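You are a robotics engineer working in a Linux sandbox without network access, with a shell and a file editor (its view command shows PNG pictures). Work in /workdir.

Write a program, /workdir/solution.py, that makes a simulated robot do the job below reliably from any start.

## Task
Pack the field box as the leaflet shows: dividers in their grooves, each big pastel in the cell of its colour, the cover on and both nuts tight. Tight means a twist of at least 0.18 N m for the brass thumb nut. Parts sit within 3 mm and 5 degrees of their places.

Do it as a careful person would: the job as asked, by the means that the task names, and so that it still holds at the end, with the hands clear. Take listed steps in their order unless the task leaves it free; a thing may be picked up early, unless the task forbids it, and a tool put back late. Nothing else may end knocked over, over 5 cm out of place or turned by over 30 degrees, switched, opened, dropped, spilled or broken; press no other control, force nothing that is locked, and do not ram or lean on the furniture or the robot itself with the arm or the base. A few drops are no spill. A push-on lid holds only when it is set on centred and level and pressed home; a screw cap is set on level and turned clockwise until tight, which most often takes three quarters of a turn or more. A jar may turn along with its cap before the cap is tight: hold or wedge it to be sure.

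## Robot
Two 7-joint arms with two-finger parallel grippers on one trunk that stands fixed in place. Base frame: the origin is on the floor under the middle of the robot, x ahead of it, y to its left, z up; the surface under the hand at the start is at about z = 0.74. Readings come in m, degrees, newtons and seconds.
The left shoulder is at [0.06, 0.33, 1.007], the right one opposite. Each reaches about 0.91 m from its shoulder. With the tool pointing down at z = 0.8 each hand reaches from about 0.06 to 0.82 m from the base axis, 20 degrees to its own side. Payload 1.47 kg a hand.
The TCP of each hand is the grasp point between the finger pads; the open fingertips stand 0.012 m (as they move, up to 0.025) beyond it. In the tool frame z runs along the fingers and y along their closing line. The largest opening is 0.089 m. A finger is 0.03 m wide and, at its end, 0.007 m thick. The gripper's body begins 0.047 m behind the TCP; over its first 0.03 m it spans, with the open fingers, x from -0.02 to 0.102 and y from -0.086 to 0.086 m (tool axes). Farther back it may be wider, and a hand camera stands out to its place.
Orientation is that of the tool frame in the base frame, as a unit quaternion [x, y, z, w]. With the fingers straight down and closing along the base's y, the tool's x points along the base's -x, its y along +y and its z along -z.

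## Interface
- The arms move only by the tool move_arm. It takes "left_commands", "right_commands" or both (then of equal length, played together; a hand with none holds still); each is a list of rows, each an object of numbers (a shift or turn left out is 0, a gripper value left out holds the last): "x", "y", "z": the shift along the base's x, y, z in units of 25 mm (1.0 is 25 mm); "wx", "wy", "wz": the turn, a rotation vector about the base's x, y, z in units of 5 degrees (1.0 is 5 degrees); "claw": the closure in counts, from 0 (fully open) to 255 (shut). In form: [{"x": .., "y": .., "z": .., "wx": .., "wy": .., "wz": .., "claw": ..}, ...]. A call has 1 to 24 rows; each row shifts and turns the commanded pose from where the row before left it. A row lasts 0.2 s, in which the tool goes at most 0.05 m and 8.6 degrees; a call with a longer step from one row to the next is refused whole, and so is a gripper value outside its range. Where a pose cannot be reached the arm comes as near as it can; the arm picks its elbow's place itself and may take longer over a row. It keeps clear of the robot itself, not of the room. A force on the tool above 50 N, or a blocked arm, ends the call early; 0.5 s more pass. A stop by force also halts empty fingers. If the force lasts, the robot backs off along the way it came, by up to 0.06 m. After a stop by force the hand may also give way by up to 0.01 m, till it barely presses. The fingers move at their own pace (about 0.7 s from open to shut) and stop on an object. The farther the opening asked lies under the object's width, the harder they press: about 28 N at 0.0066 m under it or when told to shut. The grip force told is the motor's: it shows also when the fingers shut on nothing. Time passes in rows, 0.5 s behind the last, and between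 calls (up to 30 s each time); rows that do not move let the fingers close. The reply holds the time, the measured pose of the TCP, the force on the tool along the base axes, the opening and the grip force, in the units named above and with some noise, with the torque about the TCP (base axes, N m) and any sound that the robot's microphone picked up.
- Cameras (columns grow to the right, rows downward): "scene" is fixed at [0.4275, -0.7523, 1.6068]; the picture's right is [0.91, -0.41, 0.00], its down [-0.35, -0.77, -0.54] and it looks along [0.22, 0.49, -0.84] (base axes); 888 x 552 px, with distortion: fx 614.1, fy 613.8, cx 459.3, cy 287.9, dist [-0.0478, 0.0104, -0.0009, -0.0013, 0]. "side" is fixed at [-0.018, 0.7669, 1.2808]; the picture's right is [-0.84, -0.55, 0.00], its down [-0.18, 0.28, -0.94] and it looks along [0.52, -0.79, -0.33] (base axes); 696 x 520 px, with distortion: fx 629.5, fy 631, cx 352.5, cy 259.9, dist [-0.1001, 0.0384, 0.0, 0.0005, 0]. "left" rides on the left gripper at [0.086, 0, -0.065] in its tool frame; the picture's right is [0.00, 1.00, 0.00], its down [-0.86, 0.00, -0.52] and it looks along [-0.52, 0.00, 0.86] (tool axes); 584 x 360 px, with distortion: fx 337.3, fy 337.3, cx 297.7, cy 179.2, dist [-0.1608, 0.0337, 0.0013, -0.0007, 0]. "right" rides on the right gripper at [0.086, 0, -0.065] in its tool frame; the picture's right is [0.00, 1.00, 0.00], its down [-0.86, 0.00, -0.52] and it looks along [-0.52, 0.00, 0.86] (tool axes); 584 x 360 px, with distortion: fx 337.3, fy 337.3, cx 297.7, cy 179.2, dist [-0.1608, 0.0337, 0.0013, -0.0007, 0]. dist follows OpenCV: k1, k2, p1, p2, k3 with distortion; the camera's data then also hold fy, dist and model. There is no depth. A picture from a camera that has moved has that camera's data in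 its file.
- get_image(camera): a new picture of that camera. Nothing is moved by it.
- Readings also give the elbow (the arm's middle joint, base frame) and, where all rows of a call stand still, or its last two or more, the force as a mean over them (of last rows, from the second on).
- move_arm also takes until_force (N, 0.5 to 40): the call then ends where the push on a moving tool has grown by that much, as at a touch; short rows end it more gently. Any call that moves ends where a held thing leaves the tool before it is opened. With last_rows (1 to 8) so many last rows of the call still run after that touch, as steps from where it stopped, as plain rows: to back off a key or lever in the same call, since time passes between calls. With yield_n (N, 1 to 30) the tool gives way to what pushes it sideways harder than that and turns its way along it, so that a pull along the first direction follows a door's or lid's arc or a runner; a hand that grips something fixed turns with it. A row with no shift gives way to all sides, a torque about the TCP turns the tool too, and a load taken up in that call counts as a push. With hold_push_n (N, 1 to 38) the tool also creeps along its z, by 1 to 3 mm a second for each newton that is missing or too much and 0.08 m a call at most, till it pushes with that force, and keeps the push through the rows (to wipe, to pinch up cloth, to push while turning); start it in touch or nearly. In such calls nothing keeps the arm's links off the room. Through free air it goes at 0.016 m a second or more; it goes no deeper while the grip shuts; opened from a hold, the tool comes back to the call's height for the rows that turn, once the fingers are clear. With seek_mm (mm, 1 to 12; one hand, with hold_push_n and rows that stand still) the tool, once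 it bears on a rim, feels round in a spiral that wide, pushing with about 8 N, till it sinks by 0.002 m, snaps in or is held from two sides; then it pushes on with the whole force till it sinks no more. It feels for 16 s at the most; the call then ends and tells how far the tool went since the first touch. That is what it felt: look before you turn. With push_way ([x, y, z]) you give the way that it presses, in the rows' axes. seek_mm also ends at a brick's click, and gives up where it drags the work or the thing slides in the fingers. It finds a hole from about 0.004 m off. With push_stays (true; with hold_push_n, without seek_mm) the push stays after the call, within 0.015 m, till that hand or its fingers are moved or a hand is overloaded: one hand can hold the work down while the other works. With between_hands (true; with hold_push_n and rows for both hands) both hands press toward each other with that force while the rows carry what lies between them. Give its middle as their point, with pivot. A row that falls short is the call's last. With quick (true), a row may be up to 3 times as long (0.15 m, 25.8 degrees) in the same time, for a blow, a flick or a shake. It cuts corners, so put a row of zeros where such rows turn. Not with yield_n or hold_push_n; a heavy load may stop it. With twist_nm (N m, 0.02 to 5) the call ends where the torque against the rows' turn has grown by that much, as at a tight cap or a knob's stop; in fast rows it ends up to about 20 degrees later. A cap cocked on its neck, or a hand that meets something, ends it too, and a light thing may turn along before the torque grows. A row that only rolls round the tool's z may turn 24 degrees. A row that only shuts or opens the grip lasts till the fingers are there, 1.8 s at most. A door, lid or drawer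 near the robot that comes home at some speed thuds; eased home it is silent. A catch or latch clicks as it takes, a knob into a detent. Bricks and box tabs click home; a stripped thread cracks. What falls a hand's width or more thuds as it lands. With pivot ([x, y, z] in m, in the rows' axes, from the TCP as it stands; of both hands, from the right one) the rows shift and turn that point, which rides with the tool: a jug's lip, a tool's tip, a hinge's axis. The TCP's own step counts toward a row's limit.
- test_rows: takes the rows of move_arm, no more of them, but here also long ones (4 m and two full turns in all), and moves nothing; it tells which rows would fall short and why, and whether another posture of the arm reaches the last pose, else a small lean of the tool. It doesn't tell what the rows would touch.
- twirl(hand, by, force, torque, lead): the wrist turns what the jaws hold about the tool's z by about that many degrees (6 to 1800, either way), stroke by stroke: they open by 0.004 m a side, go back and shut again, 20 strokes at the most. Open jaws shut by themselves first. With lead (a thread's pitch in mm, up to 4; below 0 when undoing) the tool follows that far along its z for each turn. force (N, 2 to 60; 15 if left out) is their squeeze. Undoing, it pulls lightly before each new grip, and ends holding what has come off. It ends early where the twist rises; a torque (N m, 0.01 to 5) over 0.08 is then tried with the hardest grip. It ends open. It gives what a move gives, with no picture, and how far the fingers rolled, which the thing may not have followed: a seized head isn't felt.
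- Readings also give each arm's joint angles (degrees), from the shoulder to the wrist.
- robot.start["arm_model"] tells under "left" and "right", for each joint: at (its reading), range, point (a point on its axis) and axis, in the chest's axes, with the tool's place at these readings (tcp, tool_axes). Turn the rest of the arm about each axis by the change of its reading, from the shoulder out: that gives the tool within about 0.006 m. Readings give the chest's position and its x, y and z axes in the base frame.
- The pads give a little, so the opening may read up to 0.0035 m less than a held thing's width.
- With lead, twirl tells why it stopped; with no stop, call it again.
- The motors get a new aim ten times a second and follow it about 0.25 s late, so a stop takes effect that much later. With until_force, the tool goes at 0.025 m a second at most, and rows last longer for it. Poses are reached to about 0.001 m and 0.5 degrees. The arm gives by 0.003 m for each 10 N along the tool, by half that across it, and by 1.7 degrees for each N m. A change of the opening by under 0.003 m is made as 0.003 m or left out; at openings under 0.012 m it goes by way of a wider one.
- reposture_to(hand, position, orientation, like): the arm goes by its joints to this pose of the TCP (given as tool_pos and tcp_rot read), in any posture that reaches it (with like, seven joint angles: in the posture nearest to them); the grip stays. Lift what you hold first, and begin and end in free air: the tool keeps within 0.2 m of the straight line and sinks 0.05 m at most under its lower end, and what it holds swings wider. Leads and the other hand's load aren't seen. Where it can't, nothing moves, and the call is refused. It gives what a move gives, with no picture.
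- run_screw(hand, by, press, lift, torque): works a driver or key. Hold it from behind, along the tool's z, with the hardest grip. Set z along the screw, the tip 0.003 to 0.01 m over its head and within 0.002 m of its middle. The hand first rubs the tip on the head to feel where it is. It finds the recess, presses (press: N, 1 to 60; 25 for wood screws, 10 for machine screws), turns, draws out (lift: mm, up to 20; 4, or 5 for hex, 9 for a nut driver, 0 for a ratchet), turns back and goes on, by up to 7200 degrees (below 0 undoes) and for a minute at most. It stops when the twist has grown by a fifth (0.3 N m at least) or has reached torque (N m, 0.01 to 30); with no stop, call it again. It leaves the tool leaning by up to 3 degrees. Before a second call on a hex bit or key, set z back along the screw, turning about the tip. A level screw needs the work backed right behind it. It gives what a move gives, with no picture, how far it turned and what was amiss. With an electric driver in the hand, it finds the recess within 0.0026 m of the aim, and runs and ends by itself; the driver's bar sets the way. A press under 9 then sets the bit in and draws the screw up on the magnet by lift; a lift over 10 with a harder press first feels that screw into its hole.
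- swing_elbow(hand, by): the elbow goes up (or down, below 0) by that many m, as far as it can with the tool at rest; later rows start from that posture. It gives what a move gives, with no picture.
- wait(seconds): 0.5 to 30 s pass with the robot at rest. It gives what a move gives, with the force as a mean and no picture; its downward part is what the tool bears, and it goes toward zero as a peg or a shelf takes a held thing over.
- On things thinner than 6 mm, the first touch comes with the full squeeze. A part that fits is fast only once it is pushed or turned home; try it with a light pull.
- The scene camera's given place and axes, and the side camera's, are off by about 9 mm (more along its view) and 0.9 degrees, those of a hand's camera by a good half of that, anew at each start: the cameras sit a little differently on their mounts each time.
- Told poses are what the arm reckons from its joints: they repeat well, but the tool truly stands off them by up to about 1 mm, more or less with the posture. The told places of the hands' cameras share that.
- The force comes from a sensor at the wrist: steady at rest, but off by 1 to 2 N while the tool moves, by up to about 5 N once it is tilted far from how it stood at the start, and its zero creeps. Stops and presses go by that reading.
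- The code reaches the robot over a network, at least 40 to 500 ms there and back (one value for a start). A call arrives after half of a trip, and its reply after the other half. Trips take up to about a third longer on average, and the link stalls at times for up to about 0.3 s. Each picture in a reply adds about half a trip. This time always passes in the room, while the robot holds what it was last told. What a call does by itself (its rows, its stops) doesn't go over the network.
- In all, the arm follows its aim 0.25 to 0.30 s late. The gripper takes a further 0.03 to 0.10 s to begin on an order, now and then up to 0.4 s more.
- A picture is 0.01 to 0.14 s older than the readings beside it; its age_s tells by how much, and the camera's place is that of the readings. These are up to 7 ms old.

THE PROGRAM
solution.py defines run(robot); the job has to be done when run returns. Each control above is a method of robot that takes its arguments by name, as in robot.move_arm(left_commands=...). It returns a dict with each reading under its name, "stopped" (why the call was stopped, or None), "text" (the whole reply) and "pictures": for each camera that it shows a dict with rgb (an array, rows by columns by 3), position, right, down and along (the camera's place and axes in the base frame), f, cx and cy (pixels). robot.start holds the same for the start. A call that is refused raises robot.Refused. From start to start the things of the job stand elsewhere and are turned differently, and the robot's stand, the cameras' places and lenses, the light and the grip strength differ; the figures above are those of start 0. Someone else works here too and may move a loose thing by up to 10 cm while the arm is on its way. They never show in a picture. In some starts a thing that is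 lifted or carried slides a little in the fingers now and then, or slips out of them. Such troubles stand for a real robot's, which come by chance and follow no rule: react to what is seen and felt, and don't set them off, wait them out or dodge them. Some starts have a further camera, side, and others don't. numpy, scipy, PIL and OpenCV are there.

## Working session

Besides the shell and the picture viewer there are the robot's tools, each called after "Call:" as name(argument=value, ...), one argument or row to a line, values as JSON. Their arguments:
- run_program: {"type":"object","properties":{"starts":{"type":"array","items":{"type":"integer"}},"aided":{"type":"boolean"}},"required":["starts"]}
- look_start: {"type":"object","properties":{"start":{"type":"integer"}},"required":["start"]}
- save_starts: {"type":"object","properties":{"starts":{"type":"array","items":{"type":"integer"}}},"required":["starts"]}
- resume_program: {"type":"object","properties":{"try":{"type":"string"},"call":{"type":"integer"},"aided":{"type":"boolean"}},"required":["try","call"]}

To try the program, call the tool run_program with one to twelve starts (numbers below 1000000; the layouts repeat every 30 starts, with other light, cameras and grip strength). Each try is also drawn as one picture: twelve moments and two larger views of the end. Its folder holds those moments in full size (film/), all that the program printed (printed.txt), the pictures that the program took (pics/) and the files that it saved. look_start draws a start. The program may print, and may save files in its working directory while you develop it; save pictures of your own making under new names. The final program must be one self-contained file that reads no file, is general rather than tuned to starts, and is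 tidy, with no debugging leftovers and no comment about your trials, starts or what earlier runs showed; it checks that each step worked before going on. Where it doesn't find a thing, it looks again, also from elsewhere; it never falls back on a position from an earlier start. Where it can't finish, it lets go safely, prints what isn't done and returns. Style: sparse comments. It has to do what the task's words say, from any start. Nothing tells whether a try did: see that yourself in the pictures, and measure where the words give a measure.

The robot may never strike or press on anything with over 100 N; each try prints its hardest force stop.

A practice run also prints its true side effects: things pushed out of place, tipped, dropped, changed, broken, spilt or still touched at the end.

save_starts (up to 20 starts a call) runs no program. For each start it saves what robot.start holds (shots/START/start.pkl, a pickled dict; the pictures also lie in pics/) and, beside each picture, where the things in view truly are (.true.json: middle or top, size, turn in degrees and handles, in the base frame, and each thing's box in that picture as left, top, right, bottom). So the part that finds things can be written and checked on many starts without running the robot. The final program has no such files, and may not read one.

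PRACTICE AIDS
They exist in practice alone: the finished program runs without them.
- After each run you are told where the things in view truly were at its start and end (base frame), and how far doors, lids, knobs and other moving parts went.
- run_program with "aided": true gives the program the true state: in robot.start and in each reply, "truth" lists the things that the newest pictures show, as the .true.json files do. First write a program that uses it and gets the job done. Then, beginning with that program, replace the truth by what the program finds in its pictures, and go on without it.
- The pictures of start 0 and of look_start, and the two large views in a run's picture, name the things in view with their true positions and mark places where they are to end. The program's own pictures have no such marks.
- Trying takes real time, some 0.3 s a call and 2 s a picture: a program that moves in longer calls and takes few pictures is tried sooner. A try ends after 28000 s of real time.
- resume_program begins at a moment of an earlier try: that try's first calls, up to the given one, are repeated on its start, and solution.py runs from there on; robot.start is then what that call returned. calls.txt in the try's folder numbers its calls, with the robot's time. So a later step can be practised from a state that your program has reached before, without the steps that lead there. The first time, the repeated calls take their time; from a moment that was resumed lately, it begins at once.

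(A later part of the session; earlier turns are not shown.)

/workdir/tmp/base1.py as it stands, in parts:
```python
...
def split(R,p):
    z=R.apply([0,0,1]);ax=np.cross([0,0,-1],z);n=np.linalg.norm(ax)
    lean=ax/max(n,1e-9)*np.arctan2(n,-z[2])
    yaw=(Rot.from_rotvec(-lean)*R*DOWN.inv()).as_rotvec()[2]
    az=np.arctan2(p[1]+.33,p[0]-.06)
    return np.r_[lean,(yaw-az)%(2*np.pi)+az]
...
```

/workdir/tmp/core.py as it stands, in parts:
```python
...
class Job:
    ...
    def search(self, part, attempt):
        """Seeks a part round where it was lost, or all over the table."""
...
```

```bash
cd /workdir; cat src/f_parts.py; cat tmp/w11.py; cat tmp/dev.py
```

```text
# ---------------------------------------------------------------- the parts

# A way to hold a part: the tool's pose in its frame, whether it can go to its place like that,
# and how much farther the fingers may feel for what it lies on.
Hold = namedtuple("Hold", "cost tool width opening final further")


def hold(cost, tips, turn, width, opening, final=True, further=0):
    tool = frame(np.multiply(tips, MM) - turn[:, 2] * tip(width * MM), turn)
    return Hold(cost, tool, width * MM, opening * MM, final, further * MM)


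def dip(lean):
    """How far, in mm, the corner of a leaning fingertip hangs below its middle."""
    return 15 * abs(np.sin(np.radians(lean)))


def upright(T, axis=0):
    """The same pose with the turn about one of its axes undone: x for a rod, z for a disc."""
    if axis == 0:
        y = unit(np.cross(Z, T[:3, 0]))
        return frame(T[:3, 3], np.c_[T[:3, 0], y, np.cross(T[:3, 0], y)])
    return frame(T[:3, 3], spin(Z, heading(T[:3, 2])) @ spin(Y, angle(T[:3, 2], Z)))


class Part:
    """`target` is its place in the box's frame. From above it shows as an oblong of `size`, `rise` over the board.

    A part that has `strayed` was last seen there, and may now lie anywhere and anyhow.
    """
    yaws, flips, by_colour, least = np.arange(0, 180, 10), (0, 180), False, 0.45

    def __init__(self, name, target):
        self.name, self.target = name, target
        self.pose, self.strayed, self.done = None, None, False

    def solids(self):
        return [(self.pose, bounds) for bounds in self.bulk if self.pose is not None]

    def grasps(self):
        return [(turned(self.pose, flip), way) for flip in self.flips for way in self.holds]

    def masks(self, views):
        for view in views:
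            if self.name not in view.masks:
                view.masks[self.name] = self.mask(view)
        return [view.masks[self.name] for view in views]

    def coloured(self, views, T, enough, covers=()):
        """From 0 to 1, how well the worst of its patches shows its colour."""
        shares = [enough]
        for patch in self.patches:
            points = apply(T, grid_on(patch, (6, 2, 5)))
            seen = np.concatenate([sample(mask, view.project(points))[view.shows(points, covers)]
                                   for view, mask in zip(views, self.masks(views))])
            shares.append(seen.mean() if len(seen) > 20 else 0.7)
        return min(shares) / enough

    def follow(self, views, T, prior, reaches, **options):
        images = [None] * len(views) + (self.masks(views) if self.by_colour else [])
        return fit((views * 2)[:len(images)], self.shape, T, prior, reaches, images, **options)

    def gripped(self, held, way):
        """Its pose in the tool's frame once the pads have drawn it to their middle."""
        if not way.final:
            return held
        return frame(held[:3, 3] * (1, 0, 1), bend(held[:3, 1], inverse(way.tool)[:3, 1]) @ held[:3, :3])

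    def in_hand(self, view, T):
        return self.follow([view], T, self.play, (14, 9, 6, 4, 3, 2.5))

    def at(self, views, T, **options):
        """Measures it at its place."""
        return self.follow(views, T, self.room, (9, 6, 4, 3, 2.5), **options)

    def levelling(self, T):
        return bend(T[:3, 0], unit(T[:3, 0] * (1, 1, 0)))


def rolled(T, roll):
    """A divider's pose turned about its middle line."""
    return T @ frame(-12.5 * MM * Z, spin(X, roll)) @ frame(12.5 * MM * Z)


def divider_holds():
    """From the top as it goes into the box; else by its faces or edges, any way round, for the left hand to right it."""
    holds = [hold(i + lean / 10 + (opening < 20), (shift, 0, -14), attitude(0, lean), 4, opening)
             for i, shift in enumerate((26, 32, 21)) for lean in (0, 4, 8) for opening in (20, 13)]
    shifts = (0, 12, -12, 24, -24, 36, -36, 48, -48, 58, -58, 66, -66)
    sides = ((0, 4, 20, 3), (180, 4, 20, 3), (90, 25, 40, 0), (-90, 25, 40, 0), (90, 25, 31, 0), (-90, 25, 31, 0))
    for shift, roll, lean in itertools.product(shifts, (0, 15, -15, 30, -30), (0, 8, 16, -8)):
        cost = 4 + abs(shift - 12) / 40 + abs(lean) / 10 + abs(roll) / 10
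        for side, width, opening, reach in sides:
            tips = spin(X, side) @ (shift, 0, dip(lean) + reach) - 12.5 * Z
            holds.append(hold(cost + (opening == 31) / 2, tips, spin(X, side + roll) @ attitude(0, lean), width, opening, False, 3))
    return holds


class Divider(Part):
    """`rest` is where in the box's frame the hand is when it stands it on a wall; `home` is its pose in its stand."""
    rise, yaws, least, holds = 10 * MM, np.arange(0, 180, 4), 0.58, divider_holds()
    room, slack = spread((3, 3, 4), (0.01, 3, 2)), spread((2.8, 2, 3), (999, 1.5, 2))

    def __init__(self, name, target, rest, half, notches, rim, stand):
        super().__init__(name, target)
        self.shape, self.marks, self.standing = divider_shapes(half, notches, rim, stand)
        self.size, self.bulk = ((half + stand) * MM, 20 * MM), [slab(half, 2, (-25, 0))]
        self.hull = Shape(rounds=[grid_on(self.bulk[0], (2, 2, 2)) / MM])
        self.guides = block((-half, half), (0, 0), (-25, -25))
        self.patches = [block((x - 9, x + 9), (0, 0), (-21, -4)) for x in np.linspace(12 - half, half - 12, 6)]
        self.stand, self.home, self.rest = slab(stand, 10.5, (-25, -17)), None, np.multiply(rest, MM)
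        self.battens = [block((-stand, stand), y, (-25, -17)) for y in ((-10.5, -3), (3, 10.5))]
        self.by_end = hold(0, (17 - half, 0, -12.5), attitude(180, -90), 4, 40)

    def mask(self, view):
        """Its light wood differs from the box's by its hue."""
        tint = view.tint()
        hue, depth = np.degrees(np.arctan2(tint[..., 1], tint[..., 0])), np.linalg.norm(tint, axis=2)
        return (np.clip(2.2 - np.abs(hue - 58.5) / 4.5, 0, 1) * np.clip(4.2 - np.abs(depth - 0.6) * 10, 0, 1)).astype(np.float32)

    def slides(self, views, T, reach, **options):
        """Fits of its ends and notches, sought along its length."""
        guesses = [T @ frame(x * MM * X) for x in sorted(range(-reach, reach + 1, 3), key=abs)]
        return [fit(views, self.marks, guess, spread((3, 0.001, 0.001), 0.001), (5, 3, 2), **options) for guess in guesses]

    def slide(self, views, T, reach, **options):
        return best(self.slides(views, T, reach, **options))

    def evenness(self, view, T):
        """Whether the end that faces the camera is as light at its foot as halfway up; a groove behind it is not."""
        x = self.bulk[0][1, 0] / MM * np.sign(apply(inverse(T), view.camera[:3, 3])[0])
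        foot, middle = (sample(view.image, view.project(apply(T, grid_on(block((x, x), (-1, 1), z), (2, 3, 4))))).mean()
                        for z in ((-23, -20), (-14, -8)))
        return min(1, foot / middle / 0.8)

    def measure(self, views, T, ground):
        guesses = [T @ frame((0, y * MM, 15 * MM), spin(Z, yaw)) for y in (0, -3, 3, -6, 6) for yaw in (0, -2, 2)]
        T, _ = best(fit(views, self.standing, guess, spread((0.01, 3, 0.5), (0.01, 0.01, 2)), (5, 3, 2.5)) for guess in guesses)
        T, ends = self.slide(views, T, 33, covers=[(T, [self.stand])])
        T, edges = fit(views, self.standing, T, spread((0.01, 2, 1), (0.01, 0.01, 1)), (4, 3, 2.5))
        return self.slide(views, T, 0, covers=[(T, [self.stand])])[0], edges * min(1, 0.3 + ends)

    def tumbled(self, views, T, ground, **options):
        rough = []
        for roll, pitch in itertools.product((90, 45, 0, -45), (0, 14, -14)):
            guess = rolled(T @ frame(turn=spin(Y, pitch)) @ frame(12.5 * MM * Z), roll)
            guess, _ = fit(views, self.hull, guess, spread(8, (20, 10, 10)), (16, 10, 6), self.masks(views), **options)
            rough.append(fit(views, self.shape, guess, spread((0.01, 4, 4), (15, 5, 5)), (7, 5, 3), **options))
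        poses = [self.slide(views, rolled(T, roll), 24, **options)[0] for T, _ in ranked(rough)[:2] for roll in (0, 180)]
        if self.home is not None and within(self.home, self.stand, T[:3, 3], 10 * MM):
            poses.append(self.measure(views, shifted(self.home, -15 * MM * Z), ground)[0])
        return best(self.refine(views, T, **options) for T in poses)

    def refine(self, views, T, **options):
        T, edges = fit(views, self.shape, T, spread(2, (6, 2, 2)), (4, 3, 2.5), **options)
        T, ends = self.slide(views, T, 0, **options)
        return T, np.sqrt(edges * ends) * self.coloured(views, T, 0.75, **options)

    def gripped(self, held, way):
        across = held[:3, 1 if way.width < 10 * MM else 2]
        turn = bend(across, Y * np.sign(across[1])) @ held[:3, :3]
        return frame(apply(held, -12.5 * MM * Z) * (1, 0, 1), turn) @ frame(12.5 * MM * Z)

    def in_hand(self, view, T):
        T, _ = fit([view], self.shape, T, spread((0.01, 0.5, 0.01), (0.2, 0.01, 0.5)), (6, 4, 2.5))
        seen, agreement = best((S, share * self.evenness(view, S)) for S, share in self.slides([view], T, 12))
        return shifted(T, (seen - T)[:3, 3] / 2) if apart(seen, T) < 1.5 * MM else seen, agreement


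def pastel_holds():
    holds, leans, rolls = [], (18, 12, 6, 0, 26, -8, -16, 34), (0, 8, -8, 16, -16, 24, -24)
    for lean, roll, depth, opening in itertools.product(leans, rolls, (2.5, 1, -1, -3), (34, 27)):
        cost = abs(lean - 18) / 30 + abs(roll) / 10 + (2.5 - depth) * (0.4 if depth > 0 else 0.8) + (opening < 34) * 0.7
        turn, fits = spin(X, roll) @ attitude(0, lean), not roll and lean < 30 and depth > 0
        tips = spin(X, roll) @ (lean / 3, 0, dip(lean) / 2 - depth)
        holds += [hold(cost + abs(shift) / 12 + 4 * (not fits), shift * X + tips, turn, 22.5, opening, fits and abs(shift) < 10)
                  for shift in (0, 7, -7, 14, -14, 22, -22)]
        if abs(roll) < 10:
            turn = attitude(90, lean, roll)
            holds += [hold(cost + 8, shift * Y + depth * turn[:, 2], turn, 60, opening + 38, False) for shift in (0, 5, -5, 9, -9)]
    return holds


class Pastel(Part):
    shape, size, rise, bulk = pastel_shape(), (56 * MM, 20 * MM), 9.5 * MM, [slab(30, 11.2, (-10, 11))]
    play, room = spread((5, 0.5, 0.01), (0.01, 0.01, 1)), spread((4, 3, 0.5), (0.01, 0.01, 6))
    slack, by_colour, holds = spread((1.4, 1.5, 4), (999, 999, 3)), True, pastel_holds()
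    patches = [block((x - 6, x + 6), (-3, 3), (-3, 5)) for x in (-18, 0, 18)]
    pinches = [hold(0, (12 * np.sign(lean), 0, dip(lean) + 3), attitude(0, lean), 20.5, 24.5) for lean in (28, 22, -24, 16)]

    def __init__(self, colour, target):
        super().__init__(colour + " pastel", target)
        self.colour, self.nudges = colour, 0

    def mask(self, view):
        return view.like(self.colour, ignore=["brass"])

    def measure(self, views, T, ground, **options):
        T, _ = fit(views, self.shape, T, spread(10, (0.01, 15, 10)), (20, 14, 9, 6), self.masks(views), **options)
        T, _ = self.follow(views, upright(T), spread(5, (0.01, 15, 5)), (5, 4, 3), **options)
        ends = apply(T, (-27 * MM * X, 27 * MM * X))
        rest = ground(ends) + self.rise
        ends[:, 2] = np.where(ends[:, 2] < rest + 2 * MM, rest, ends[:, 2])
        T = upright(frame(ends.mean(0), bend(X, ends[1] - ends[0])))
        T, agreement = self.follow(views, T, spread((3, 3, 0.01), (0.01, 0.01, 3)), (4, 3, 2.5), **options)
        return T, agreement * self.coloured(views, T, 0.65, **options)

    def tumbled(self, views, T, ground, **options):
        return best(self.measure(views, T @ frame(turn=spin(Y, pitch)), ground, **options) for pitch in (0, 25, -25, 55, -55))

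    def in_hand(self, view, T):
        """Its round ends show only a clear slide."""
        seen, agreement = super().in_hand(view, T)
        return seen if apart(seen, T) > 2.5 * MM else T, agreement

    def at(self, views, T, **options):
        return best(self.follow(views, T @ frame(y * MM * Y), self.room, (9, 6, 4, 3, 2.5), **options) for y in (0, -4, 4, -8, 8))


class Cover(Part):
    shape, size, rise = cover_shape(), (18 * MM, 80 * MM), 26 * MM
    guides = block((0, 0), (-100, 100), (-6, -6))
    bulk, yaws = [slab(79, 110, (-6, 0)), slab(7.5, 40, (0, 26))], np.arange(0, 180, 6)
    play, room, slack = spread((3, 1, 1.5), (1, 3, 1)), spread(5, 3), spread((2.5, 2.5, 1.5), (0.8, 1.2, 2))
    holds = [hold(abs(lean - 22) / 10, (0, 0, 15) + 8 * attitude(0, lean)[:, 2], attitude(0, lean), 80, 89) for lean in range(4, 47, 6)]

    def mask(self, view):
        level = view.image.mean(2) + 1
        around = cv2.morphologyEx(level, cv2.MORPH_CLOSE, np.ones((61, 61)))
        return 1 - view.like("wood", "brass") * np.clip(level / around * 5 - 3.2, 0, 1)

    def measure(self, views, T, ground):
        guesses = [T @ frame((x * MM, y * MM, -20 * MM)) for x, y in ((0, 0), (6, 0), (-6, 0), (0, 6), (0, -6))]
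        fits = [self.follow(views, guess, spread((10, 10, 1), (0.5, 0.5, 5)), (16, 10, 6, 4)) for guess in guesses]
        return self.follow(views, best(fits)[0], spread(3, 2), (4, 3, 2.5))

    def tumbled(self, views, T, ground, **options):
        guesses = [T @ frame(turn=spin(X, a) @ spin(Y, b)) @ frame((0, y * MM, -20 * MM))
                   for a in (0, 8, -8, 16, -16) for b in (0, 10, -10, 20, -20) for y in (-5, 5)]
        fits = [self.follow(views, guess, spread(8, 6), (20, 14, 9, 6, 4)) for guess in guesses]
        return best(self.follow(views, T, spread(3, 2), (6, 4, 3, 2.5)) for T, _ in ranked(fits)[:4])

    def in_hand(self, view, T):
        slides = ((0, 0), (0, -6), (0, -12), (0, -18), (8, 0), (-8, 0))
        return best(Part.in_hand(self, view, T @ frame((x * MM, 0, z * MM))) for x, z in slides)


class Nut(Part):
    (shape, hole), size, rise, bulk = nut_shapes(), (20 * MM, 20 * MM), 6 * MM, [slab(12.8, 12.8, (-7.5, 7.5))]
    yaws, flips, guides = [0], range(0, 360, 15), block((0,), (0,), (-7.5,))
    play, room, slack = spread((2, 0.5, 0.01), 0.01), spread(4, (4, 4, 0.01)), spread((2.5, 2.5, 1.5), (5, 5, 999))
    holds = [hold(abs(shift) / 3 + (4.5 - depth) + (opening < 38), (shift, 0, -depth), attitude(0), 25.5, opening, abs(shift) < 10)
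             for shift in (0, 4, -4, 8, -8, 12, -12) for depth in (4.5, 3, 1.5) for opening in (38, 31)]
    righting = [hold(max(lean - 55, -30 - lean, 0) / 5 + abs(lean) / 50 + abs(shift) / 4 + (6 - depth) / 2 + (opening < 38),
                     2 * Z + attitude(0, lean) @ (shift, 0, depth), attitude(0, lean), 25.5, opening, False)
                for lean in range(-175, 180, 7) for shift in (0, 4, -4, 8, -8) for depth in (6, 3, 0.5) for opening in (38, 31)]
    patches = [block((x - 3, x + 3), (y - 3, y + 3), (-2, 6)) for x, y in ((7, 0), (-7, 0), (0, 7), (0, -7))]
    turning = hold(0, (0, 0, -3), attitude(0), 25.5, 34)

    def grasps(self):
        """One that lies upside down is treated as tipped a little, to whichever side suits."""
        tilt = angle(self.pose[:3, 2], Z)
        if tilt < 1:
            return super().grasps()
        poses = [frame(self.pose[:3, 3], spin(Z, yaw) @ spin(Y, 176)) for yaw in range(0, 360, 45)] if tilt > 179 else [self.pose]
        return [(turned(T, flip), way) for T in poses for flip in (0, 180) for way in self.righting]

    def mask(self, view):
        white = view.rgb / view.light[0]
        glare = np.clip((view.rgb[..., :2].min(2) - 215) / 20, 0, 1) * np.clip((tint_of(white)[..., 1] - 0.04) / 0.08, 0, 1)
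        return np.maximum(view.like("brass", ignore=["yellow"]), glare).astype(np.float32)

    def measure(self, views, T, ground, **options):
        masks = self.masks(views)
        turns = [np.eye(3), spin(X, 180)] + [spin(Z, a) @ spin(Y, t) for t in (35, 85, 135) for a in range(0, 360, 45)]
        fits = []
        for turn in turns:
            rough, _ = fit(views, self.shape, frame(T[:3, 3], turn), spread(8, (25, 25, 0.01)), (16, 10, 6), masks, **options)
            fits.append(self.follow(views, rough, spread(3, (15, 15, 0.01)), (4, 3, 2.5), **options))
        T, agreement = best(self.follow(views, T, spread(3, (15, 15, 0.01)), (5, 3, 2.5), **options) for T, _ in ranked(fits)[:4])
        colour = self.coloured(views, T, 0.5, **options)
        if 10 < angle(T[:3, 2], Z) < 170:
            return upright(T, 2), agreement * colour
        face = apply(T, 7.5 * MM * Z if T[2, 2] > 0 else -3.5 * MM * Z)
        level = [self.follow(views, frame(face - rise * MM * Z, turn), spread(2, 0.0001), (4, 3, 2.5), **options)
                 for rise, turn in zip((7.5, 3.5), turns)]
        T, agreement = max(level, key=lambda f: f[1] * fit(views, self.hole, f[0], spread(0.01, 0.01), (3,), **options)[1])
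        return T, agreement * colour

    tumbled = measure

    def levelling(self, T):
        return bend(T[:3, 2], Z)
from rec import *
import glob
ORDER=['green','teal','blue','purple','yellow','orange','red','brown']
for d in sorted(glob.glob('/workdir/runs/%s_*'%sys.argv[1])):
    R=Rec(os.path.basename(d)); last={}
    for v in R.r['views']:
        for t in v['truth'] or []: last.setdefault(t['name'],[]).append(t)
    b=np.array(last['walnut field box'][-1]['centre']); out=[]
    for c,cell in zip(ORDER,CELLS):
        t=last['big %s pastel'%c][-1]; e=(np.array(t['centre'])-b-cell)[:2]*1e3
        out.append('%.1f/%d'%(np.hypot(*e),abs(wrapped(t['yaw'],180))))
    log=open(d+'/log.txt').read()
    print(os.path.basename(d),' '.join(out),'| tight',log.count('rose to the torque'),'tries',log.count('\n== '),'heard',log.count('HEARD'))


import pickle, time, traceback
T0 = time.time()
_LOG = open('log.txt', 'w')
def LOG(*a):
    print(*a, file=_LOG, flush=True)
def F(T):
    v = untwist(T); return '[%s|%s]' % (' '.join('%.1f' % x for x in v[:3] * 1e3), ' '.join('%.1f' % x for x in np.degrees(v[3:])))
def P(T):
    v = lean_and_yaw(T); return '[%s|%.1f %.1f %.1f]' % (' '.join('%.1f' % x for x in T[:3, 3] * 1e3), v[0], v[1], v[3])
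def O(T):
    return 'None' if T is None else '(%s y%.1f p%.1f t%.1f)' % (' '.join('%.1f' % x for x in T[:3, 3] * 1e3), heading(T[:3, 0]), 90 - angle(T[:3, 0], Z), angle(T[:3, 2], Z))
REC = dict(views=[], events=[])
RNG = np.random.default_rng(OPTS.get('seed', 0) + int(time.time()) * (not OPTS.get('seed')))
class Proxy:
    def __init__(s, r): s.r = r; s.start = r.start; s.Refused = r.Refused; s.n = 0; s.truth = None; s.fuse = None; s.was = None
    def __getattr__(s, k):
        def f(**a):
            s.n += 1
            if k == 'move_arm' and JOB.load and JOB.arm.holding and 'right_commands' in a and 'until_force' not in a and OPTS.get('drop'):
                part = JOB.load[0]; kind = type(part).__name__
                if s.was is not JOB.load:
                    s.was = JOB.load; n = getattr(part, 'drops', 0)
                    s.fuse = RNG.integers(*OPTS.get('fuse', (3, 30))) if RNG.random() < OPTS['drop'].get(kind, 0) and n < OPTS.get('most', 1) else None
                rows = a['right_commands']
                if s.fuse is not None:
                    if s.fuse < len(rows) or len(rows) > 3 and (JOB.near_target() if s.fuse < 99 else 0):
                        i = min(s.fuse, len(rows) - 1); rows = [dict(r) for r in rows[:i + 3]]; rows[i].update(claw(min(JOB.arm.width + .012, OPEN))); s.fuse = None
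                        part.drops = getattr(part, 'drops', 0) + 1
                        s.r.move_arm(right_commands=rows); s.n += 1; a = dict(right_commands=[claw(0)]); LOG('  ** forced drop of', part.name, 'row', i, 'of', len(rows))
                    else: s.fuse -= len(rows)
            r = getattr(s.r, k)(**a)
            if r.get('truth') and k == 'get_image': s.truth = r['truth']['things'] if isinstance(r['truth'], dict) else r['truth']
            if k == 'get_image':
                p = dict(r['pictures']['right']); p['png'] = cv2.imencode('.png', p.pop('rgb'))[1]
                REC['views'].append(dict(call=s.n, pic=p, truth=s.truth, width=JOB.arm.width))
            elif k not in ('move_arm', 'wait'): LOG('      %d %s %s t=%.0f' % (s.n, k, r.get('stopped'), r.get('time_s', 0)), r[a.get('hand', 'right') + '_tool_pos'], np.int32(r[a.get('hand', 'right') + '_joint angles']), [l for l in r['text'].split('\n') if 'roll' in l or 'strok' in l])
            elif r.get('stopped') and 'as was asked' not in r['stopped']: LOG('      %d STOP' % s.n, r['stopped'])
            for l in r.get('text', '').split('\n'):
                if 'sound' in l or 'heard' in l or 'microph' in l: LOG('      %d HEARD' % s.n, l)
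            return r
        return f
Job.near_target = lambda s: np.linalg.norm((s.arm.T[:3, 3] - (s.box @ s.load[0].target)[:3, 3])[:2]) < .03 and s.arm.T[2, 3] > .845
def truth_of(part):
    tr = [t for t in JOB.robot.truth or [] if part.name in t['name'] and 'yaw' in t]
    if not tr: return ''
    T = JOB.arm.T @ JOB.held if JOB.load and JOB.load[0] is part else part.pose
    if T is None: return str([(t['centre'], t['yaw'], t['tilt']) for t in tr])
    t = min(tr, key=lambda t: np.linalg.norm(t['centre'] - T[:3, 3]))
    c = T[:3, 3] + T[:3, 2] * (-.0125 if 'div' in part.name else .0105 if 'cover' in part.name else 0)
    off = '' if JOB.load else ' OFF(%s y%.0f)' % (' '.join('%.1f' % x for x in (t['centre'] - apply(JOB.truebox(), part.target[:3, 3])) * 1e3), wrapped(t['yaw'], 90)) if within(JOB.box, BATTENS, t['centre']) else ''
    return off + ' ERR(%s y%.1f tilt%.0f)' % (' '.join('%.1f' % x for x in (c - t['centre']) * 1e3), wrapped(heading(T[:3, 0]) - t['yaw'], 90), t['tilt'])
def wrap(cls, name, post):
    old = getattr(cls, name)
    def f(s, *a, **k):
        try: r = old(s, *a, **k)
        except Trouble as e:
            if not hasattr(e, 'said'): LOG('  !! %s: %s' % (name, e)); e.said = 1
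            raise
        post(s, r, *a, **k); return r
    setattr(cls, name, f)
_fit = fit
LAST = [0]
def fit(views, shape, guess, *a, **k):
    T, q = _fit(views, shape, guess, *a, **k); LAST[0] = q
    if shape is STUD: LOG('   stud', F(inverse(guess) @ T), '%.2f' % q)
    return T, q
def _mv(s, r, T, width=None, step=0.03, **o):
    e = s.T[:3, 3] - T[:3, 3]; d = np.degrees(untwist(s.T @ inverse(T))[3:])
    if r or np.linalg.norm(e) > .0025 or np.abs(d).max() > 1.5 or s.side == 'left':
        LOG('    %d %s %s %s e %s %s F %s w %.1f %s' % (s.robot.n, s.side[0], 'feel' if o else 'move', P(s.T), np.round(e * 1e3, 1), np.round(d, 1), s.read('ft_force'), s.width * 1e3, 'TOUCH' if r else ''), np.int32(s.read('joint angles')) if not o else '')
wrap(Arm, 'move', _mv)
wrap(Arm, 'grip', lambda s, r, w: LOG('    %d %s grip %.1f -> %.1f F %s z %.1f' % (s.robot.n, s.side[0], w * 1e3, s.width * 1e3, s.read('ft_force'), s.T[2, 3] * 1e3)))
def ev(kind, part, T): REC['events'].append(dict(kind=kind, name=part.name, T=T, view=len(REC['views']) - 1, box=JOB.box))
wrap(Job, 'settle_in', lambda s, r, *a: (LOG('box', O(s.box), 'mount', F(inverse(MOUNT) @ s.mount), s.light, [p.colour for p in s.pastels]), REC.update(mount=s.mount, light=s.light, box=s.box)))
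wrap(Job, 'sight_all', lambda s, r, *a: LOG('all; missing', [p.name for p in s.parts if p.pose is None]))
_sight = Job.sight
def sight(s, p, views, centre, radius):
    t = time.process_time(); before = p.pose; r = _sight(s, p, views, centre, radius)
    if p.strayed is not None or not r:
        LOG('   sight', p.name, 'strayed' * (p.strayed is not None), len(views), 'views to', len(REC['views']) - 1, 'r', radius, O(p.pose) if r else None, truth_of(p) if r else '', 'cpu %.0f' % (time.process_time() - t))
        REC['events'].append(dict(kind='sight', name=p.name, part=s.parts.index(p), T=p.pose if r else None, view=len(REC['views']) - 1, n=len(views), centre=centre, radius=radius, box=s.box, state=state(s), before=before))
    return r
Job.sight = sight
def state(s): return [{k: getattr(p, k) for k in ('pose', 'done', 'home', 'target', 'strayed') if hasattr(p, k)} for p in s.parts]
wrap(Job, 'locate', lambda s, r, p: (LOG('  located', p.name, O(p.pose), truth_of(p)), ev('located', p, p.pose)))
wrap(Job, 'choose', lambda s, r, p: LOG('  chose %.2f' % r[1].cost, P(r[0]), 'rel', P(r[1].tool), r[1][2:], np.int32(s.arm.reply['right_joint angles'])))
wrap(Job, 'refit_box', lambda s, r, *a: LAST[0] < .7 and LOG('   box', O(s.box), '%.2f' % LAST[0]))
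Q = [0]
for c in (Part, Divider, Pastel, Cover, Nut):
    for n in ('in_hand', 'at'):
        if n in c.__dict__: wrap(c, n, lambda s, r, *a, **k: Q.__setitem__(0, r[1]))
def _st(s, r, T, points, tol): LOG('    %d steered' % s.robot.n, np.round((apply(s.T, points) - apply(T, points))[:, :2].ravel() * 1e3, 1), '%.1f' % (s.T[2, 3] * 1e3))
wrap(Arm, 'steer', _st)
_ch = Job.check_hold
def check_hold(s, p, *a):
    H = s.held
    try: return _ch(s, p, *a)
    finally: LOG('   held', F(inverse(H) @ s.held), '%.2f' % Q[0], truth_of(p)); ev('held', p, s.arm.T @ s.held)
Job.check_hold = check_hold
wrap(Job, 'check', lambda s, r, p, *a: (LOG('  in place', p.name, p.done, F(inverse(s.box @ p.target) @ p.pose) if p.pose is not None else None, '%.2f' % Q[0], truth_of(p)), ev('placed', p, p.pose)))
for n in ('take', 'lay_out', 'sink', 'recover', 'put_pastel', 'put_nut', 'put_cover', 'put_divider', 'hover', 'stand_up', 'straddle', 'nudge', 'put_back', 'review', 'retighten', 'fetch'): wrap(Job, n, lambda *a, **k: None)
_advance = Job.advance
def advance(s, part, *a):
    LOG('== %s call %d t=%.0f real=%.0f' % (part.name, s.robot.n, s.arm.reply['time_s'], time.time() - T0))
    pickle.dump(dict(mount=s.mount, light=s.light, box=s.box, order=[p.name for p in s.pastels], parts=state(s)), open('state_%d.pkl' % s.robot.n, 'wb'))
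    if time.time() - T0 > OPTS.get('limit', 4000): raise SystemError('limit')
    try: return _advance(s, part, *a)
    except Trouble as e:
        if not hasattr(e, 'said'): LOG('  !!', e)
        raise
Job.advance = advance
_init = Job.__init__
def init(s, r):
    global JOB
    JOB = s; _init(s, r)
    s.truebox = lambda: ([frame(np.r_[t['centre'][:2], .7845], spin(Z, wrapped(t['yaw'], 90))) for t in s.robot.truth if t['name'].endswith('field box')] + [s.box])[0]
    if OPTS.get('no_twirl'): s.tighten = lambda p, h: (s.arm.rise(.03), setattr(p, 'done', True), LOG('  nut on', truth_of(p)))
    if OPTS.get('only'):
        for p in s.parts:
            if type(p).__name__ not in OPTS['only']: p.skip = True
Job.__init__ = init
if OPTS.get('state'):
    def settle_in(s, *a):
        d = pickle.load(open('/workdir/runs/' + OPTS['state'] + '.pkl', 'rb')); s.mount, s.light, s.box = d['mount'], d['light'], d['box']
        for p, q in zip(s.parts, d['parts']): p.__dict__.update({k: v for k, v in q.items() if k != 'target' or isinstance(p, Pastel)})
        s.pastels.sort(key=lambda p: d['order'].index(p.name)); REC.update(mount=s.mount, light=s.light, box=s.box); s.robot.n = int(OPTS['state'].split('_')[-1])
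    Job.prepare = lambda s: settle_in(s)
    _fill = Job.fill
    Job.fill = lambda s: s.cover.done or _fill(s)
if OPTS.get('only'):
    _pack = Job.pack
    Job.pack = lambda s, parts, put: type(parts[0]).__name__ in OPTS['only'] and _pack(s, parts, put) or all(p.done for p in parts)
_sq = Job.square
def square(s, p, w):
    H = s.held; _sq(s, p, w); LOG('   squared', F(inverse(H) @ s.held))
Job.square = square
if OPTS.get('test'): exec(open('/workdir/tmp/%s.py' % OPTS['test']).read())
_run = run
def run(robot):
    try: _run(Proxy(robot))
    except Exception: LOG(traceback.format_exc()); print(traceback.format_exc()[-300:])
    finally: LOG('END t=%.0f cpu=%.0f' % (JOB.arm.reply['time_s'], time.process_time()), [p.name for p in JOB.parts if not p.done]); pickle.dump(REC, open('rec.pkl', 'wb'))
```

```bash
cd /workdir/runs; grep -n "in place green\|in place red" 032_start115/log.txt 033_start121/log.txt; echo; grep -h "in place .* pastel" 032_*/log.txt 033_*/log.txt | awk '{print}' | head -0; python3 - <<'E'
import re,glob,numpy as np
rows=[]
for f in sorted(glob.glob('/workdir/runs/03[23]_*/log.txt')):
    for l in open(f):
        m=re.search(r'in place (\w+) pastel (\w+) \[(.*?)\|(.*?)\] (\S+)\s+OFF\((.*?) y(\S+)\)',l)
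        if m:
            e=list(map(float,m[3].split())); r=list(map(float,m[4].split())); o=list(map(float,m[6].split()))
            rows.append((f.split('/')[-2],m[1],m[2]=='True',e[0],e[1],r[2],o[0],o[1],float(m[7])))
a=np.array([r[3:] for r in rows]); d=np.array([r[2] for r in rows])
print(len(a),d.sum())
print('meas-truth mean',(a[:,:2]-a[:,3:5]).mean(0),'sd',(a[:,:2]-a[:,3:5]).std(0))
print('truth done mean',a[d,3:5].mean(0),a[d,3:5].std(0))
for r in rows:
    if r[2] and np.hypot(r[6],r[7])>2.2: print(r)
print('not done')
for r in rows:
    if not r[2]: print(r)
E
```

```text
032_start115/log.txt:76:  in place green pastel True [0.1 1.3 0.8|0.0 0.0 -0.3] 0.60  OFF(-0.0 2.0 1.0 y-1) ERR(0.1 -1.0 0.1 y0.7 tilt28)
032_start115/log.txt:190:  in place red pastel False [1.0 -1.2 -0.2|-0.0 -0.0 -0.7] 0.64  OFF(0.0 -0.8 -0.5 y-1) ERR(1.0 -0.3 0.4 y0.2 tilt29)
032_start115/log.txt:198:  in place red pastel True [0.7 -0.2 -0.5|-0.0 -0.0 1.7] 0.62  OFF(0.1 0.1 -0.6 y2) ERR(0.6 -0.3 0.1 y-0.4 tilt29)
032_start115/log.txt:208:  in place green pastel True [-0.0 2.0 0.1|0.0 -0.0 -1.0] 0.59  OFF(1.0 1.0 1.0 y-1) ERR(0.0 0.5 -0.8 y-0.2 tilt28)
032_start115/log.txt:218:  in place red pastel True [0.7 0.1 -0.1|-0.0 -0.0 1.4] 0.65  OFF(0.1 0.3 -0.4 y2) ERR(0.7 -0.2 0.3 y-0.8 tilt29)
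033_start121/log.txt:74:  in place green pastel False [-1.1 2.2 1.2|-0.0 0.0 0.6] 0.69  OFF(-1.0 3.0 0.0 y0) ERR(-0.5 -0.5 0.8 y0.8 tilt0)
033_start121/log.txt:82:  in place green pastel True [-0.0 -1.4 0.8|-0.0 0.0 0.1] 0.64  OFF(0.0 -1.0 0.0 y0) ERR(-0.4 -0.0 0.4 y0.2 tilt0)
033_start121/log.txt:180:  in place red pastel False [-0.8 2.9 0.7|-0.0 0.0 5.0] 0.60  OFF(0.1 3.4 -0.1 y5) ERR(-0.9 -0.5 0.8 y0.1 tilt0)
033_start121/log.txt:187:  in place red pastel True [0.5 1.1 0.3|-0.0 0.0 2.8] 0.61  OFF(1.4 1.2 0.2 y3) ERR(-0.9 -0.1 0.1 y-0.2 tilt0)
033_start121/log.txt:219:  in place green pastel True [-0.0 -1.5 1.2|0.0 0.0 -0.3] 0.73  OFF(0.0 -2.0 0.0 y0) ERR(-0.4 0.3 1.0 y-0.4 tilt0)
033_start121/log.txt:229:  in place red pastel True [0.5 1.3 0.6|0.0 0.0 1.8] 0.63  OFF(1.7 1.0 0.2 y3) ERR(-1.2 0.3 0.4 y-1.3 tilt0)

528 352
meas-truth mean [-0.30643939 -0.09943182] sd [0.66137785 0.60479434]
truth done mean [0.30596591 0.05681818] [0.80116654 0.90767503]
('032_start107', 'red', True, 0.1, 1.0, -0.0, 1.4, 1.7, 0.0)
('032_start107', 'green', True, -0.2, 1.3, -1.6, -1.0, 2.0, -1.0)
('032_start107', 'red', True, -0.1, 0.8, 0.2, 1.6, 1.7, 0.0)
('032_start112', 'teal', True, -1.0, 0.3, 2.4, -2.0, 1.0, 3.0)
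('032_start119', 'green', True, -0.5, 0.9, -2.4, -1.0, 2.0, -2.0)
('032_start119', 'orange', True, 0.9, 0.8, -1.0, 2.1, 1.0, -2.0)
('032_start119', 'green', True, -0.7, 1.2, -2.3, -1.0, 2.0, -2.0)
('032_start99', 'green', True, -0.6, 1.4, -1.6, -1.0, 2.0, -1.0)
('033_start120', 'green', True, -0.8, 1.2, -1.3, -1.0, 2.0, -2.0)
('033_start121', 'teal', True, -0.5, 1.3, -0.2, -1.0, 2.0, 0.0)
('033_start127', 'orange', True, 0.2, 0.5, 0.2, 2.4, -0.1, -1.0)
('033_start127', 'orange', True, 0.3, 0.9, -0.5, 2.2, 1.4, -1.0)
('033_start127', 'red', True, -0.1, 0.6, 0.5, 2.2, 0.4, 1.0)
('033_start128', 'red', True, 0.0, -0.8, 0.5, 1.5, 1.7, 1.0)
('033_start130', 'green', True, 0.7, 1.1, -1.0, 1.0, 2.0, -1.0)
('033_start130', 'green', True, 0.7, 1.5, -1.0, 1.0, 2.0, -1.0)
('033_start141', 'teal', True, -0.6, -1.2, 0.2, -1.0, -2.0, 1.0)
('033_start144', 'purple', True, -0.1, -1.4, 0.8, -1.0, -2.0, 1.0)
('033_start144', 'orange', True, 0.6, -0.4, 1.5, 2.3, -0.5, 1.0)
('033_start146', 'yellow', True, 1.3, 0.5, 0.5, 2.2, -0.1, 0.0)
('033_start146', 'yellow', True, 1.0, 0.3, 0.4, 2.3, -0.1, 0.0)
not done
('032_start106', 'green', False, 1.3, -4.0, -4.0, 2.0, -4.0, -4.0)
('032_start106', 'teal', False, 0.2, -2.3, 0.0, 0.0, -2.0, 0.0)
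('032_start106', 'blue', False, -2.2, 1.4, 1.9, -4.0, 2.0, 2.0)
('032_start106', 'blue', False, -1.7, -1.7, -0.3, -2.0, -1.0, 0.0)
('032_start106', 'purple', False, -0.2, 3.0, 0.1, 0.0, 3.0, 0.0)
('032_start106', 'purple', False, -0.6, -1.7, -0.4, -1.0, -2.0, -1.0)
('032_start106', 'yellow', False, -1.6, -5.0, -0.7, -0.5, -5.0, -1.0)
('032_start106', 'yellow', False, 0.3, -0.4, -3.3, 1.1, -0.1, -4.0)
('032_start106', 'orange', False, 2.9, -0.0, -2.0, 4.3, -0.6, -2.0)
('032_start106', 'red', False, -2.8, 1.5, 0.9, -1.5, 1.4, 1.0)
('032_start106', 'brown', False, -0.8, -2.0, 0.8, -0.2, -2.3, 0.0)
('032_start106', 'brown', False, 1.3, 0.6, 2.5, 1.9, 0.3, 2.0)
('032_start107', 'teal', False, 1.1, -1.8, -2.7, 2.0, -2.0, -3.0)
('032_start107', 'blue', False, 3.1, -1.6, -1.0, 4.0, -1.0, -1.0)
('032_start107', 'orange', False, 1.4, 2.0, -0.2, 2.4, 2.7, 0.0)
('032_start107', 'brown', False, -0.4, -2.3, 2.0, -0.5, -2.2, 1.0)
('032_start108', 'green', False, 1.4, 1.9, -1.3, 1.0, 2.0, -1.0)
('032_start108', 'teal', False, -1.8, 2.4, 0.7, -2.0, 2.0, 1.0)
('032_start108', 'blue', False, 0.5, 1.9, 2.1, 1.0, 2.0, 2.0)
('032_start108', 'purple', False, -0.7, 3.7, 0.3, 0.0, 4.0, 0.0)
('032_start108', 'yellow', False, -0.6, 2.9, 0.1, -0.3, 2.0, 0.0)
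('032_start108', 'yellow', False, 3.7, 2.2, 9.6, 3.7, 1.7, 9.0)
('032_start108', 'yellow', False, 1.7, -0.1, 7.8, 1.6, -0.1, 8.0)
('032_start108', 'yellow', False, 3.4, 0.2, 0.3, 3.9, -0.1, 0.0)
('032_start108', 'orange', False, 1.8, 0.6, -3.6, 0.8, -0.4, -3.0)
('032_start108', 'red', False, -0.2, 2.1, 3.1, -1.2, 1.4, 3.0)
('032_start112', 'green', False, -0.1, -2.8, -0.4, 0.0, -3.0, 0.0)
('032_start112', 'green', False, 0.6, 1.5, -0.5, 0.0, 2.0, 0.0)
('032_start112', 'blue', False, 1.1, -1.7, 0.7, 1.0, -2.0, 1.0)
('032_start112', 'purple', False, -1.2, 1.7, 0.2, 0.0, 2.0, 0.0)
('032_start112', 'orange', False, 2.8, 2.4, 1.5, 4.3, 3.0, 2.0)
('032_start112', 'orange', False, 1.0, -1.7, 0.7, 2.3, -1.6, 1.0)
('032_start112', 'red', False, -1.4, 2.1, 1.3, -1.8, 2.3, 1.0)
('032_start112', 'red', False, 0.3, -0.4, -4.7, 0.2, 0.3, -5.0)
('032_start112', 'red', False, 3.2, 1.0, 4.1, 4.3, 1.5, 4.0)
('032_start112', 'red', False, 4.3, -0.2, 1.1, 4.2, -0.2, 1.0)
('032_start112', 'red', False, 0.4, -5.0, -1.8, 0.4, -4.5, -2.0)
('032_start112', 'brown', False, -0.7, -1.7, 0.3, 0.3, -1.3, 1.0)
('032_start112', 'brown', False, 3.7, 0.2, -0.2, 3.2, 0.6, 0.0)
('032_start112', 'brown', False, 4.3, 0.2, -0.5, 4.1, 0.6, 0.0)
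('032_start115', 'teal', False, 1.2, -1.4, -0.0, 1.0, -1.0, 0.0)
('032_start115', 'blue', False, 1.4, -2.4, -1.8, 2.0, -2.0, -4.0)
('032_start115', 'purple', False, -1.0, 1.6, 0.0, -0.0, 2.0, 0.0)
('032_start115', 'yellow', False, -1.6, -4.4, 0.8, -2.2, -3.6, 1.0)
('032_start115', 'red', False, 1.0, -1.2, -0.7, 0.0, -0.8, -1.0)
('032_start118', 'green', False, -0.7, 2.3, -1.6, 0.0, 2.0, -1.0)
('032_start118', 'blue', False, -1.4, 2.1, 3.7, -1.0, 2.0, 4.0)
('032_start118', 'purple', False, 2.1, -1.4, -2.2, 3.0, -1.0, -2.0)
('032_start118', 'purple', False, 0.3, 2.0, 1.0, 1.0, 2.0, 1.0)
('032_start118', 'purple', False, -0.5, 5.2, 0.5, 0.0, 5.0, 0.0)
('032_start118', 'yellow', False, -1.8, 1.2, -0.2, -0.8, 1.7, 0.0)
('032_start118', 'orange', False, 0.8, 4.1, 2.2, 0.1, 4.4, 3.0)
('032_start118', 'red', False, 1.6, 2.0, -1.2, 3.0, 2.4, -1.0)
('032_start119', 'teal', False, 2.4, 0.5, 2.5, 3.0, 0.0, 3.0)
('032_start119', 'purple', False, -0.6, 1.9, 0.2, 0.0, 2.0, 0.0)
('032_start119', 'red', False, -0.6, -2.4, -3.1, 0.0, -2.1, -3.0)
('032_start119', 'red', False, -0.7, 1.5, -0.3, -0.1, 1.6, 1.0)
('032_start119', 'brown', False, -0.4, -2.6, 0.4, -0.7, -2.3, 0.0)
('032_start99', 'teal', False, 0.9, 1.6, -0.7, 1.0, 2.0, -1.0)
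('032_start99', 'teal', False, 0.7, -1.8, 0.6, 1.0, -2.0, 1.0)
('032_start99', 'blue', False, 1.5, -0.4, -2.5, 2.0, 0.0, -2.0)
('032_start99', 'yellow', False, -0.4, -1.7, -0.9, -0.5, -1.1, -2.0)
('032_start99', 'orange', False, 0.3, 1.9, 5.9, 0.6, 2.8, 5.0)
('032_start99', 'orange', False, 0.5, -1.5, 4.0, 0.6, -1.0, 3.0)
('032_start99', 'red', False, -1.9, 0.5, 3.5, -1.3, 1.9, 4.0)
('033_start120', 'teal', False, -2.6, 1.0, 4.1, -3.0, 1.0, 4.0)
('033_start120', 'blue', False, 2.1, -1.4, 0.3, 2.0, -1.0, 0.0)
('033_start120', 'purple', False, -0.6, 2.7, 0.2, 0.0, 3.0, 0.0)
('033_start120', 'yellow', False, -2.2, -1.4, 1.5, -1.8, -1.2, 0.0)
('033_start120', 'orange', False, 2.7, 0.7, 0.7, 3.5, 0.4, 0.0)
('033_start120', 'red', False, 1.2, 2.4, 2.4, 2.6, 2.5, 2.0)
('033_start120', 'red', False, 0.7, -1.5, -1.3, 1.7, -1.2, -1.0)
('033_start120', 'brown', False, -0.4, -1.6, 1.4, -0.4, -1.5, 1.0)
('033_start121', 'green', False, -1.1, 2.2, 0.6, -1.0, 3.0, 0.0)
('033_start121', 'blue', False, 3.0, 2.5, 1.5, 3.0, 3.0, 1.0)
('033_start121', 'purple', False, 0.3, 2.9, 1.3, 1.0, 3.0, 1.0)
('033_start121', 'yellow', False, -1.4, 0.8, -0.8, -0.7, 0.5, -1.0)
('033_start121', 'orange', False, 0.2, -2.1, 1.9, 1.4, -1.2, 2.0)
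('033_start121', 'orange', False, 0.2, 1.8, -0.3, 1.3, 1.7, -1.0)
('033_start121', 'red', False, -0.8, 2.9, 5.0, 0.1, 3.4, 5.0)
('033_start121', 'brown', False, -2.0, -0.9, 3.2, -1.4, -0.8, 3.0)
('033_start121', 'brown', False, 0.2, 5.0, 0.6, 0.6, 4.2, 1.0)
('033_start122', 'green', False, 0.1, -2.0, -0.5, 0.0, -1.0, -1.0)
('033_start122', 'green', False, 0.3, 1.7, 0.7, 0.0, 2.0, 1.0)
('033_start122', 'teal', False, 1.3, 1.0, 0.3, 1.0, 2.0, 1.0)
('033_start122', 'blue', False, -0.1, -1.7, -1.1, 0.0, -1.0, -1.0)
('033_start122', 'purple', False, -0.8, 3.1, -0.3, -1.0, 4.0, -1.0)
('033_start122', 'yellow', False, -1.7, 1.3, -0.8, -0.9, 1.9, -1.0)
('033_start122', 'red', False, 1.4, -2.0, 1.6, 2.6, -0.8, 2.0)
('033_start122', 'brown', False, -1.0, -1.7, 0.9, -1.1, -0.8, 1.0)
('033_start122', 'brown', False, 0.1, -2.2, -0.5, 0.7, 0.2, 0.0)
('033_start122', 'brown', False, 2.6, 1.1, 1.5, 1.9, 0.1, 1.0)
('033_start125', 'green', False, 0.5, -2.5, -0.2, 1.0, -3.0, 0.0)
('033_start125', 'teal', False, -1.3, -2.7, 0.6, -1.0, -3.0, 1.0)
('033_start125', 'blue', False, 2.4, 5.0, -1.5, 3.0, 5.0, -2.0)
('033_start125', 'purple', False, -0.7, 3.0, 0.9, 0.0, 3.0, 0.0)
('033_start125', 'purple', False, -0.2, -1.5, -0.7, 0.0, -1.0, -1.0)
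('033_start125', 'yellow', False, -1.3, -3.6, -0.6, -1.9, -2.8, -1.0)
('033_start125', 'orange', False, 1.4, 0.5, 0.5, 0.2, 1.1, 0.0)
('033_start125', 'red', False, 0.1, -0.1, 4.3, 0.5, 1.1, 4.0)
('033_start125', 'brown', False, -0.5, -3.3, 0.3, -1.0, -1.9, 0.0)
('033_start126', 'blue', False, -0.1, -1.8, -0.6, 0.0, -2.0, 0.0)
('033_start126', 'purple', False, -0.6, 2.2, 0.6, 0.0, 2.0, 0.0)
('033_start126', 'orange', False, 2.2, -1.2, 5.0, 4.1, -1.5, 4.0)
('033_start126', 'red', False, 2.7, -1.2, 3.1, 5.2, -0.4, 3.0)
('033_start126', 'brown', False, -0.3, 1.9, 0.6, 0.4, 2.3, 0.0)
('033_start126', 'brown', False, 1.6, -6.4, -0.5, 2.5, -5.4, -1.0)
('033_start126', 'brown', False, 2.1, -1.1, -0.5, 3.3, -0.9, -1.0)
('033_start127', 'green', False, -0.2, -1.7, 0.5, -0.0, -2.0, 1.0)
('033_start127', 'teal', False, 1.7, -0.8, -0.9, 2.0, 0.0, 0.0)
('033_start127', 'blue', False, 1.3, -0.9, 0.7, 2.0, 0.0, 0.0)
('033_start127', 'purple', False, -0.6, 6.5, 1.3, -0.0, 5.0, 1.0)
('033_start127', 'yellow', False, -0.5, 3.3, 2.8, 0.4, 3.7, 3.0)
('033_start127', 'yellow', False, 0.9, -5.6, -1.4, 2.2, -3.8, -1.0)
('033_start127', 'orange', False, -0.0, -2.9, 1.2, 2.3, -3.2, 0.0)
('033_start127', 'red', False, 2.7, -2.1, 0.4, 5.3, -2.9, 1.0)
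('033_start127', 'brown', False, -0.7, 3.2, 1.5, 0.6, 2.9, 2.0)
('033_start128', 'green', False, 0.5, -1.9, -0.5, 1.0, -2.0, 0.0)
('033_start128', 'teal', False, 2.6, -1.9, -0.1, 3.0, -2.0, 0.0)
('033_start128', 'teal', False, 0.3, 1.5, 1.1, 1.0, 2.0, 2.0)
('033_start128', 'teal', False, -0.1, 4.3, 0.2, 0.0, 5.0, 1.0)
('033_start128', 'blue', False, 1.5, -1.6, 0.8, 2.0, -2.0, 1.0)
('033_start128', 'purple', False, 1.5, 3.3, -2.6, 2.0, 3.0, -3.0)
('033_start128', 'yellow', False, -0.2, 3.5, -0.3, 0.0, 4.7, 0.0)
('033_start128', 'red', False, -2.1, 2.0, 0.6, -0.8, 3.6, 1.0)
('033_start128', 'brown', False, -2.3, -0.4, 1.0, -2.4, 0.9, 2.0)
('033_start128', 'brown', False, 2.0, 0.1, 1.0, 0.5, 0.8, 1.0)
('033_start128', 'brown', False, 0.1, 3.2, 0.0, 0.6, 4.8, 0.0)
('033_start130', 'green', False, -0.5, -3.2, -1.4, -1.0, -3.0, -1.0)
('033_start130', 'teal', False, 1.6, 2.0, 0.5, 2.0, 2.0, 1.0)
('033_start130', 'blue', False, 0.5, 1.0, 3.5, 1.0, 1.0, 3.0)
('033_start130', 'purple', False, -0.7, 1.5, -0.3, -1.0, 1.0, -1.0)
('033_start130', 'yellow', False, -1.0, -4.4, -2.3, -0.5, -4.3, -2.0)
('033_start130', 'orange', False, 2.9, 0.1, 3.9, 2.8, 1.2, 3.0)
('033_start130', 'red', False, 3.2, -0.2, -2.2, 3.9, -0.5, -1.0)
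('033_start130', 'brown', False, -0.7, -2.0, 0.9, -0.2, -1.3, 1.0)
('033_start141', 'teal', False, -1.9, 2.4, -0.5, -2.0, 2.0, -1.0)
('033_start141', 'blue', False, 2.2, 2.6, 0.9, 3.0, 2.0, 0.0)
('033_start141', 'purple', False, -0.4, 3.4, 1.1, 0.0, 3.0, 1.0)
('033_start141', 'yellow', False, -1.1, -1.2, 2.2, 0.2, -0.7, 1.0)
('033_start141', 'orange', False, 2.3, 3.6, 0.2, 2.4, 4.3, 0.0)
('033_start141', 'orange', False, 1.3, -2.5, 1.1, 0.5, -1.9, 0.0)
('033_start141', 'red', False, 1.5, -2.4, 0.1, 3.4, -2.5, 0.0)
('033_start141', 'red', False, 0.3, 1.8, 0.1, 1.5, 2.0, 0.0)
('033_start141', 'brown', False, -1.2, -1.1, 1.2, -1.1, -0.7, 1.0)
('033_start141', 'brown', False, 1.9, 0.8, -0.1, 0.9, -0.3, -1.0)
('033_start141', 'brown', False, 2.0, 3.4, -0.4, 1.8, 3.1, -1.0)
('033_start143', 'green', False, -0.3, -2.4, -0.0, -0.0, -3.0, 0.0)
('033_start143', 'teal', False, 0.8, -1.5, 1.8, 1.0, -1.0, 2.0)
('033_start143', 'blue', False, -0.2, 0.4, 5.3, -0.0, 1.0, 5.0)
('033_start143', 'purple', False, -0.2, 1.9, 0.2, -0.0, 2.0, 0.0)
('033_start143', 'yellow', False, -0.5, 1.5, 0.1, 0.1, 1.6, -1.0)
('033_start143', 'orange', False, 1.8, -0.5, -1.4, 3.4, -0.4, -2.0)
('033_start143', 'orange', False, 0.0, 2.0, -0.1, 1.4, 1.8, 0.0)
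('033_start143', 'red', False, 1.1, 1.6, -1.0, 1.2, 1.8, -1.0)
('033_start144', 'green', False, 0.8, -1.9, -0.7, 1.0, -2.0, -1.0)
('033_start144', 'teal', False, 0.8, 1.7, -2.2, 1.0, 1.0, -2.0)
('033_start144', 'blue', False, 1.9, -1.1, -1.2, 2.0, -1.0, -1.0)
('033_start144', 'purple', False, -0.4, 2.5, 0.0, -1.0, 3.0, 0.0)
('033_start144', 'red', False, 2.4, -0.5, -3.5, 2.7, -0.9, -4.0)
('033_start144', 'red', False, 1.1, 1.7, -0.3, 0.6, 0.9, -1.0)
('033_start144', 'brown', False, -1.1, -1.2, 0.6, -1.3, -1.5, 1.0)
('033_start146', 'teal', False, 1.8, 0.6, 3.2, 2.0, 0.0, 3.0)
('033_start146', 'blue', False, 1.4, -0.5, -5.2, 2.0, 0.0, -6.0)
('033_start146', 'purple', False, -0.6, 1.5, 0.8, 0.0, 2.0, 0.0)
('033_start146', 'yellow', False, -1.2, -2.9, -0.1, -0.9, -3.9, 0.0)
('033_start146', 'yellow', False, 2.4, -1.2, 0.1, 2.4, -2.0, 0.0)
('033_start146', 'yellow', False, 2.1, 0.8, 0.1, 3.0, 0.0, 0.0)
('033_start146', 'yellow', False, 2.5, -0.0, -0.4, 3.0, -0.9, 0.0)
('033_start146', 'yellow', False, 2.0, -0.7, -2.4, 2.3, -1.1, -3.0)
('033_start146', 'yellow', False, 3.2, 0.2, -0.3, 3.3, -0.8, 0.0)
('033_start146', 'orange', False, -3.9, 0.4, -0.4, -3.7, 0.1, 0.0)
('033_start146', 'red', False, 1.2, -2.9, 3.2, 1.0, -4.1, 3.0)
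('033_start146', 'red', False, -0.7, 1.4, 0.3, -1.0, 0.0, 0.0)
('033_start146', 'brown', False, -1.1, -2.1, -0.5, -1.1, -3.1, 0.0)
('033_start146', 'yellow', False, 1.9, 0.6, 0.1, 2.6, 0.1, 0.0)
```

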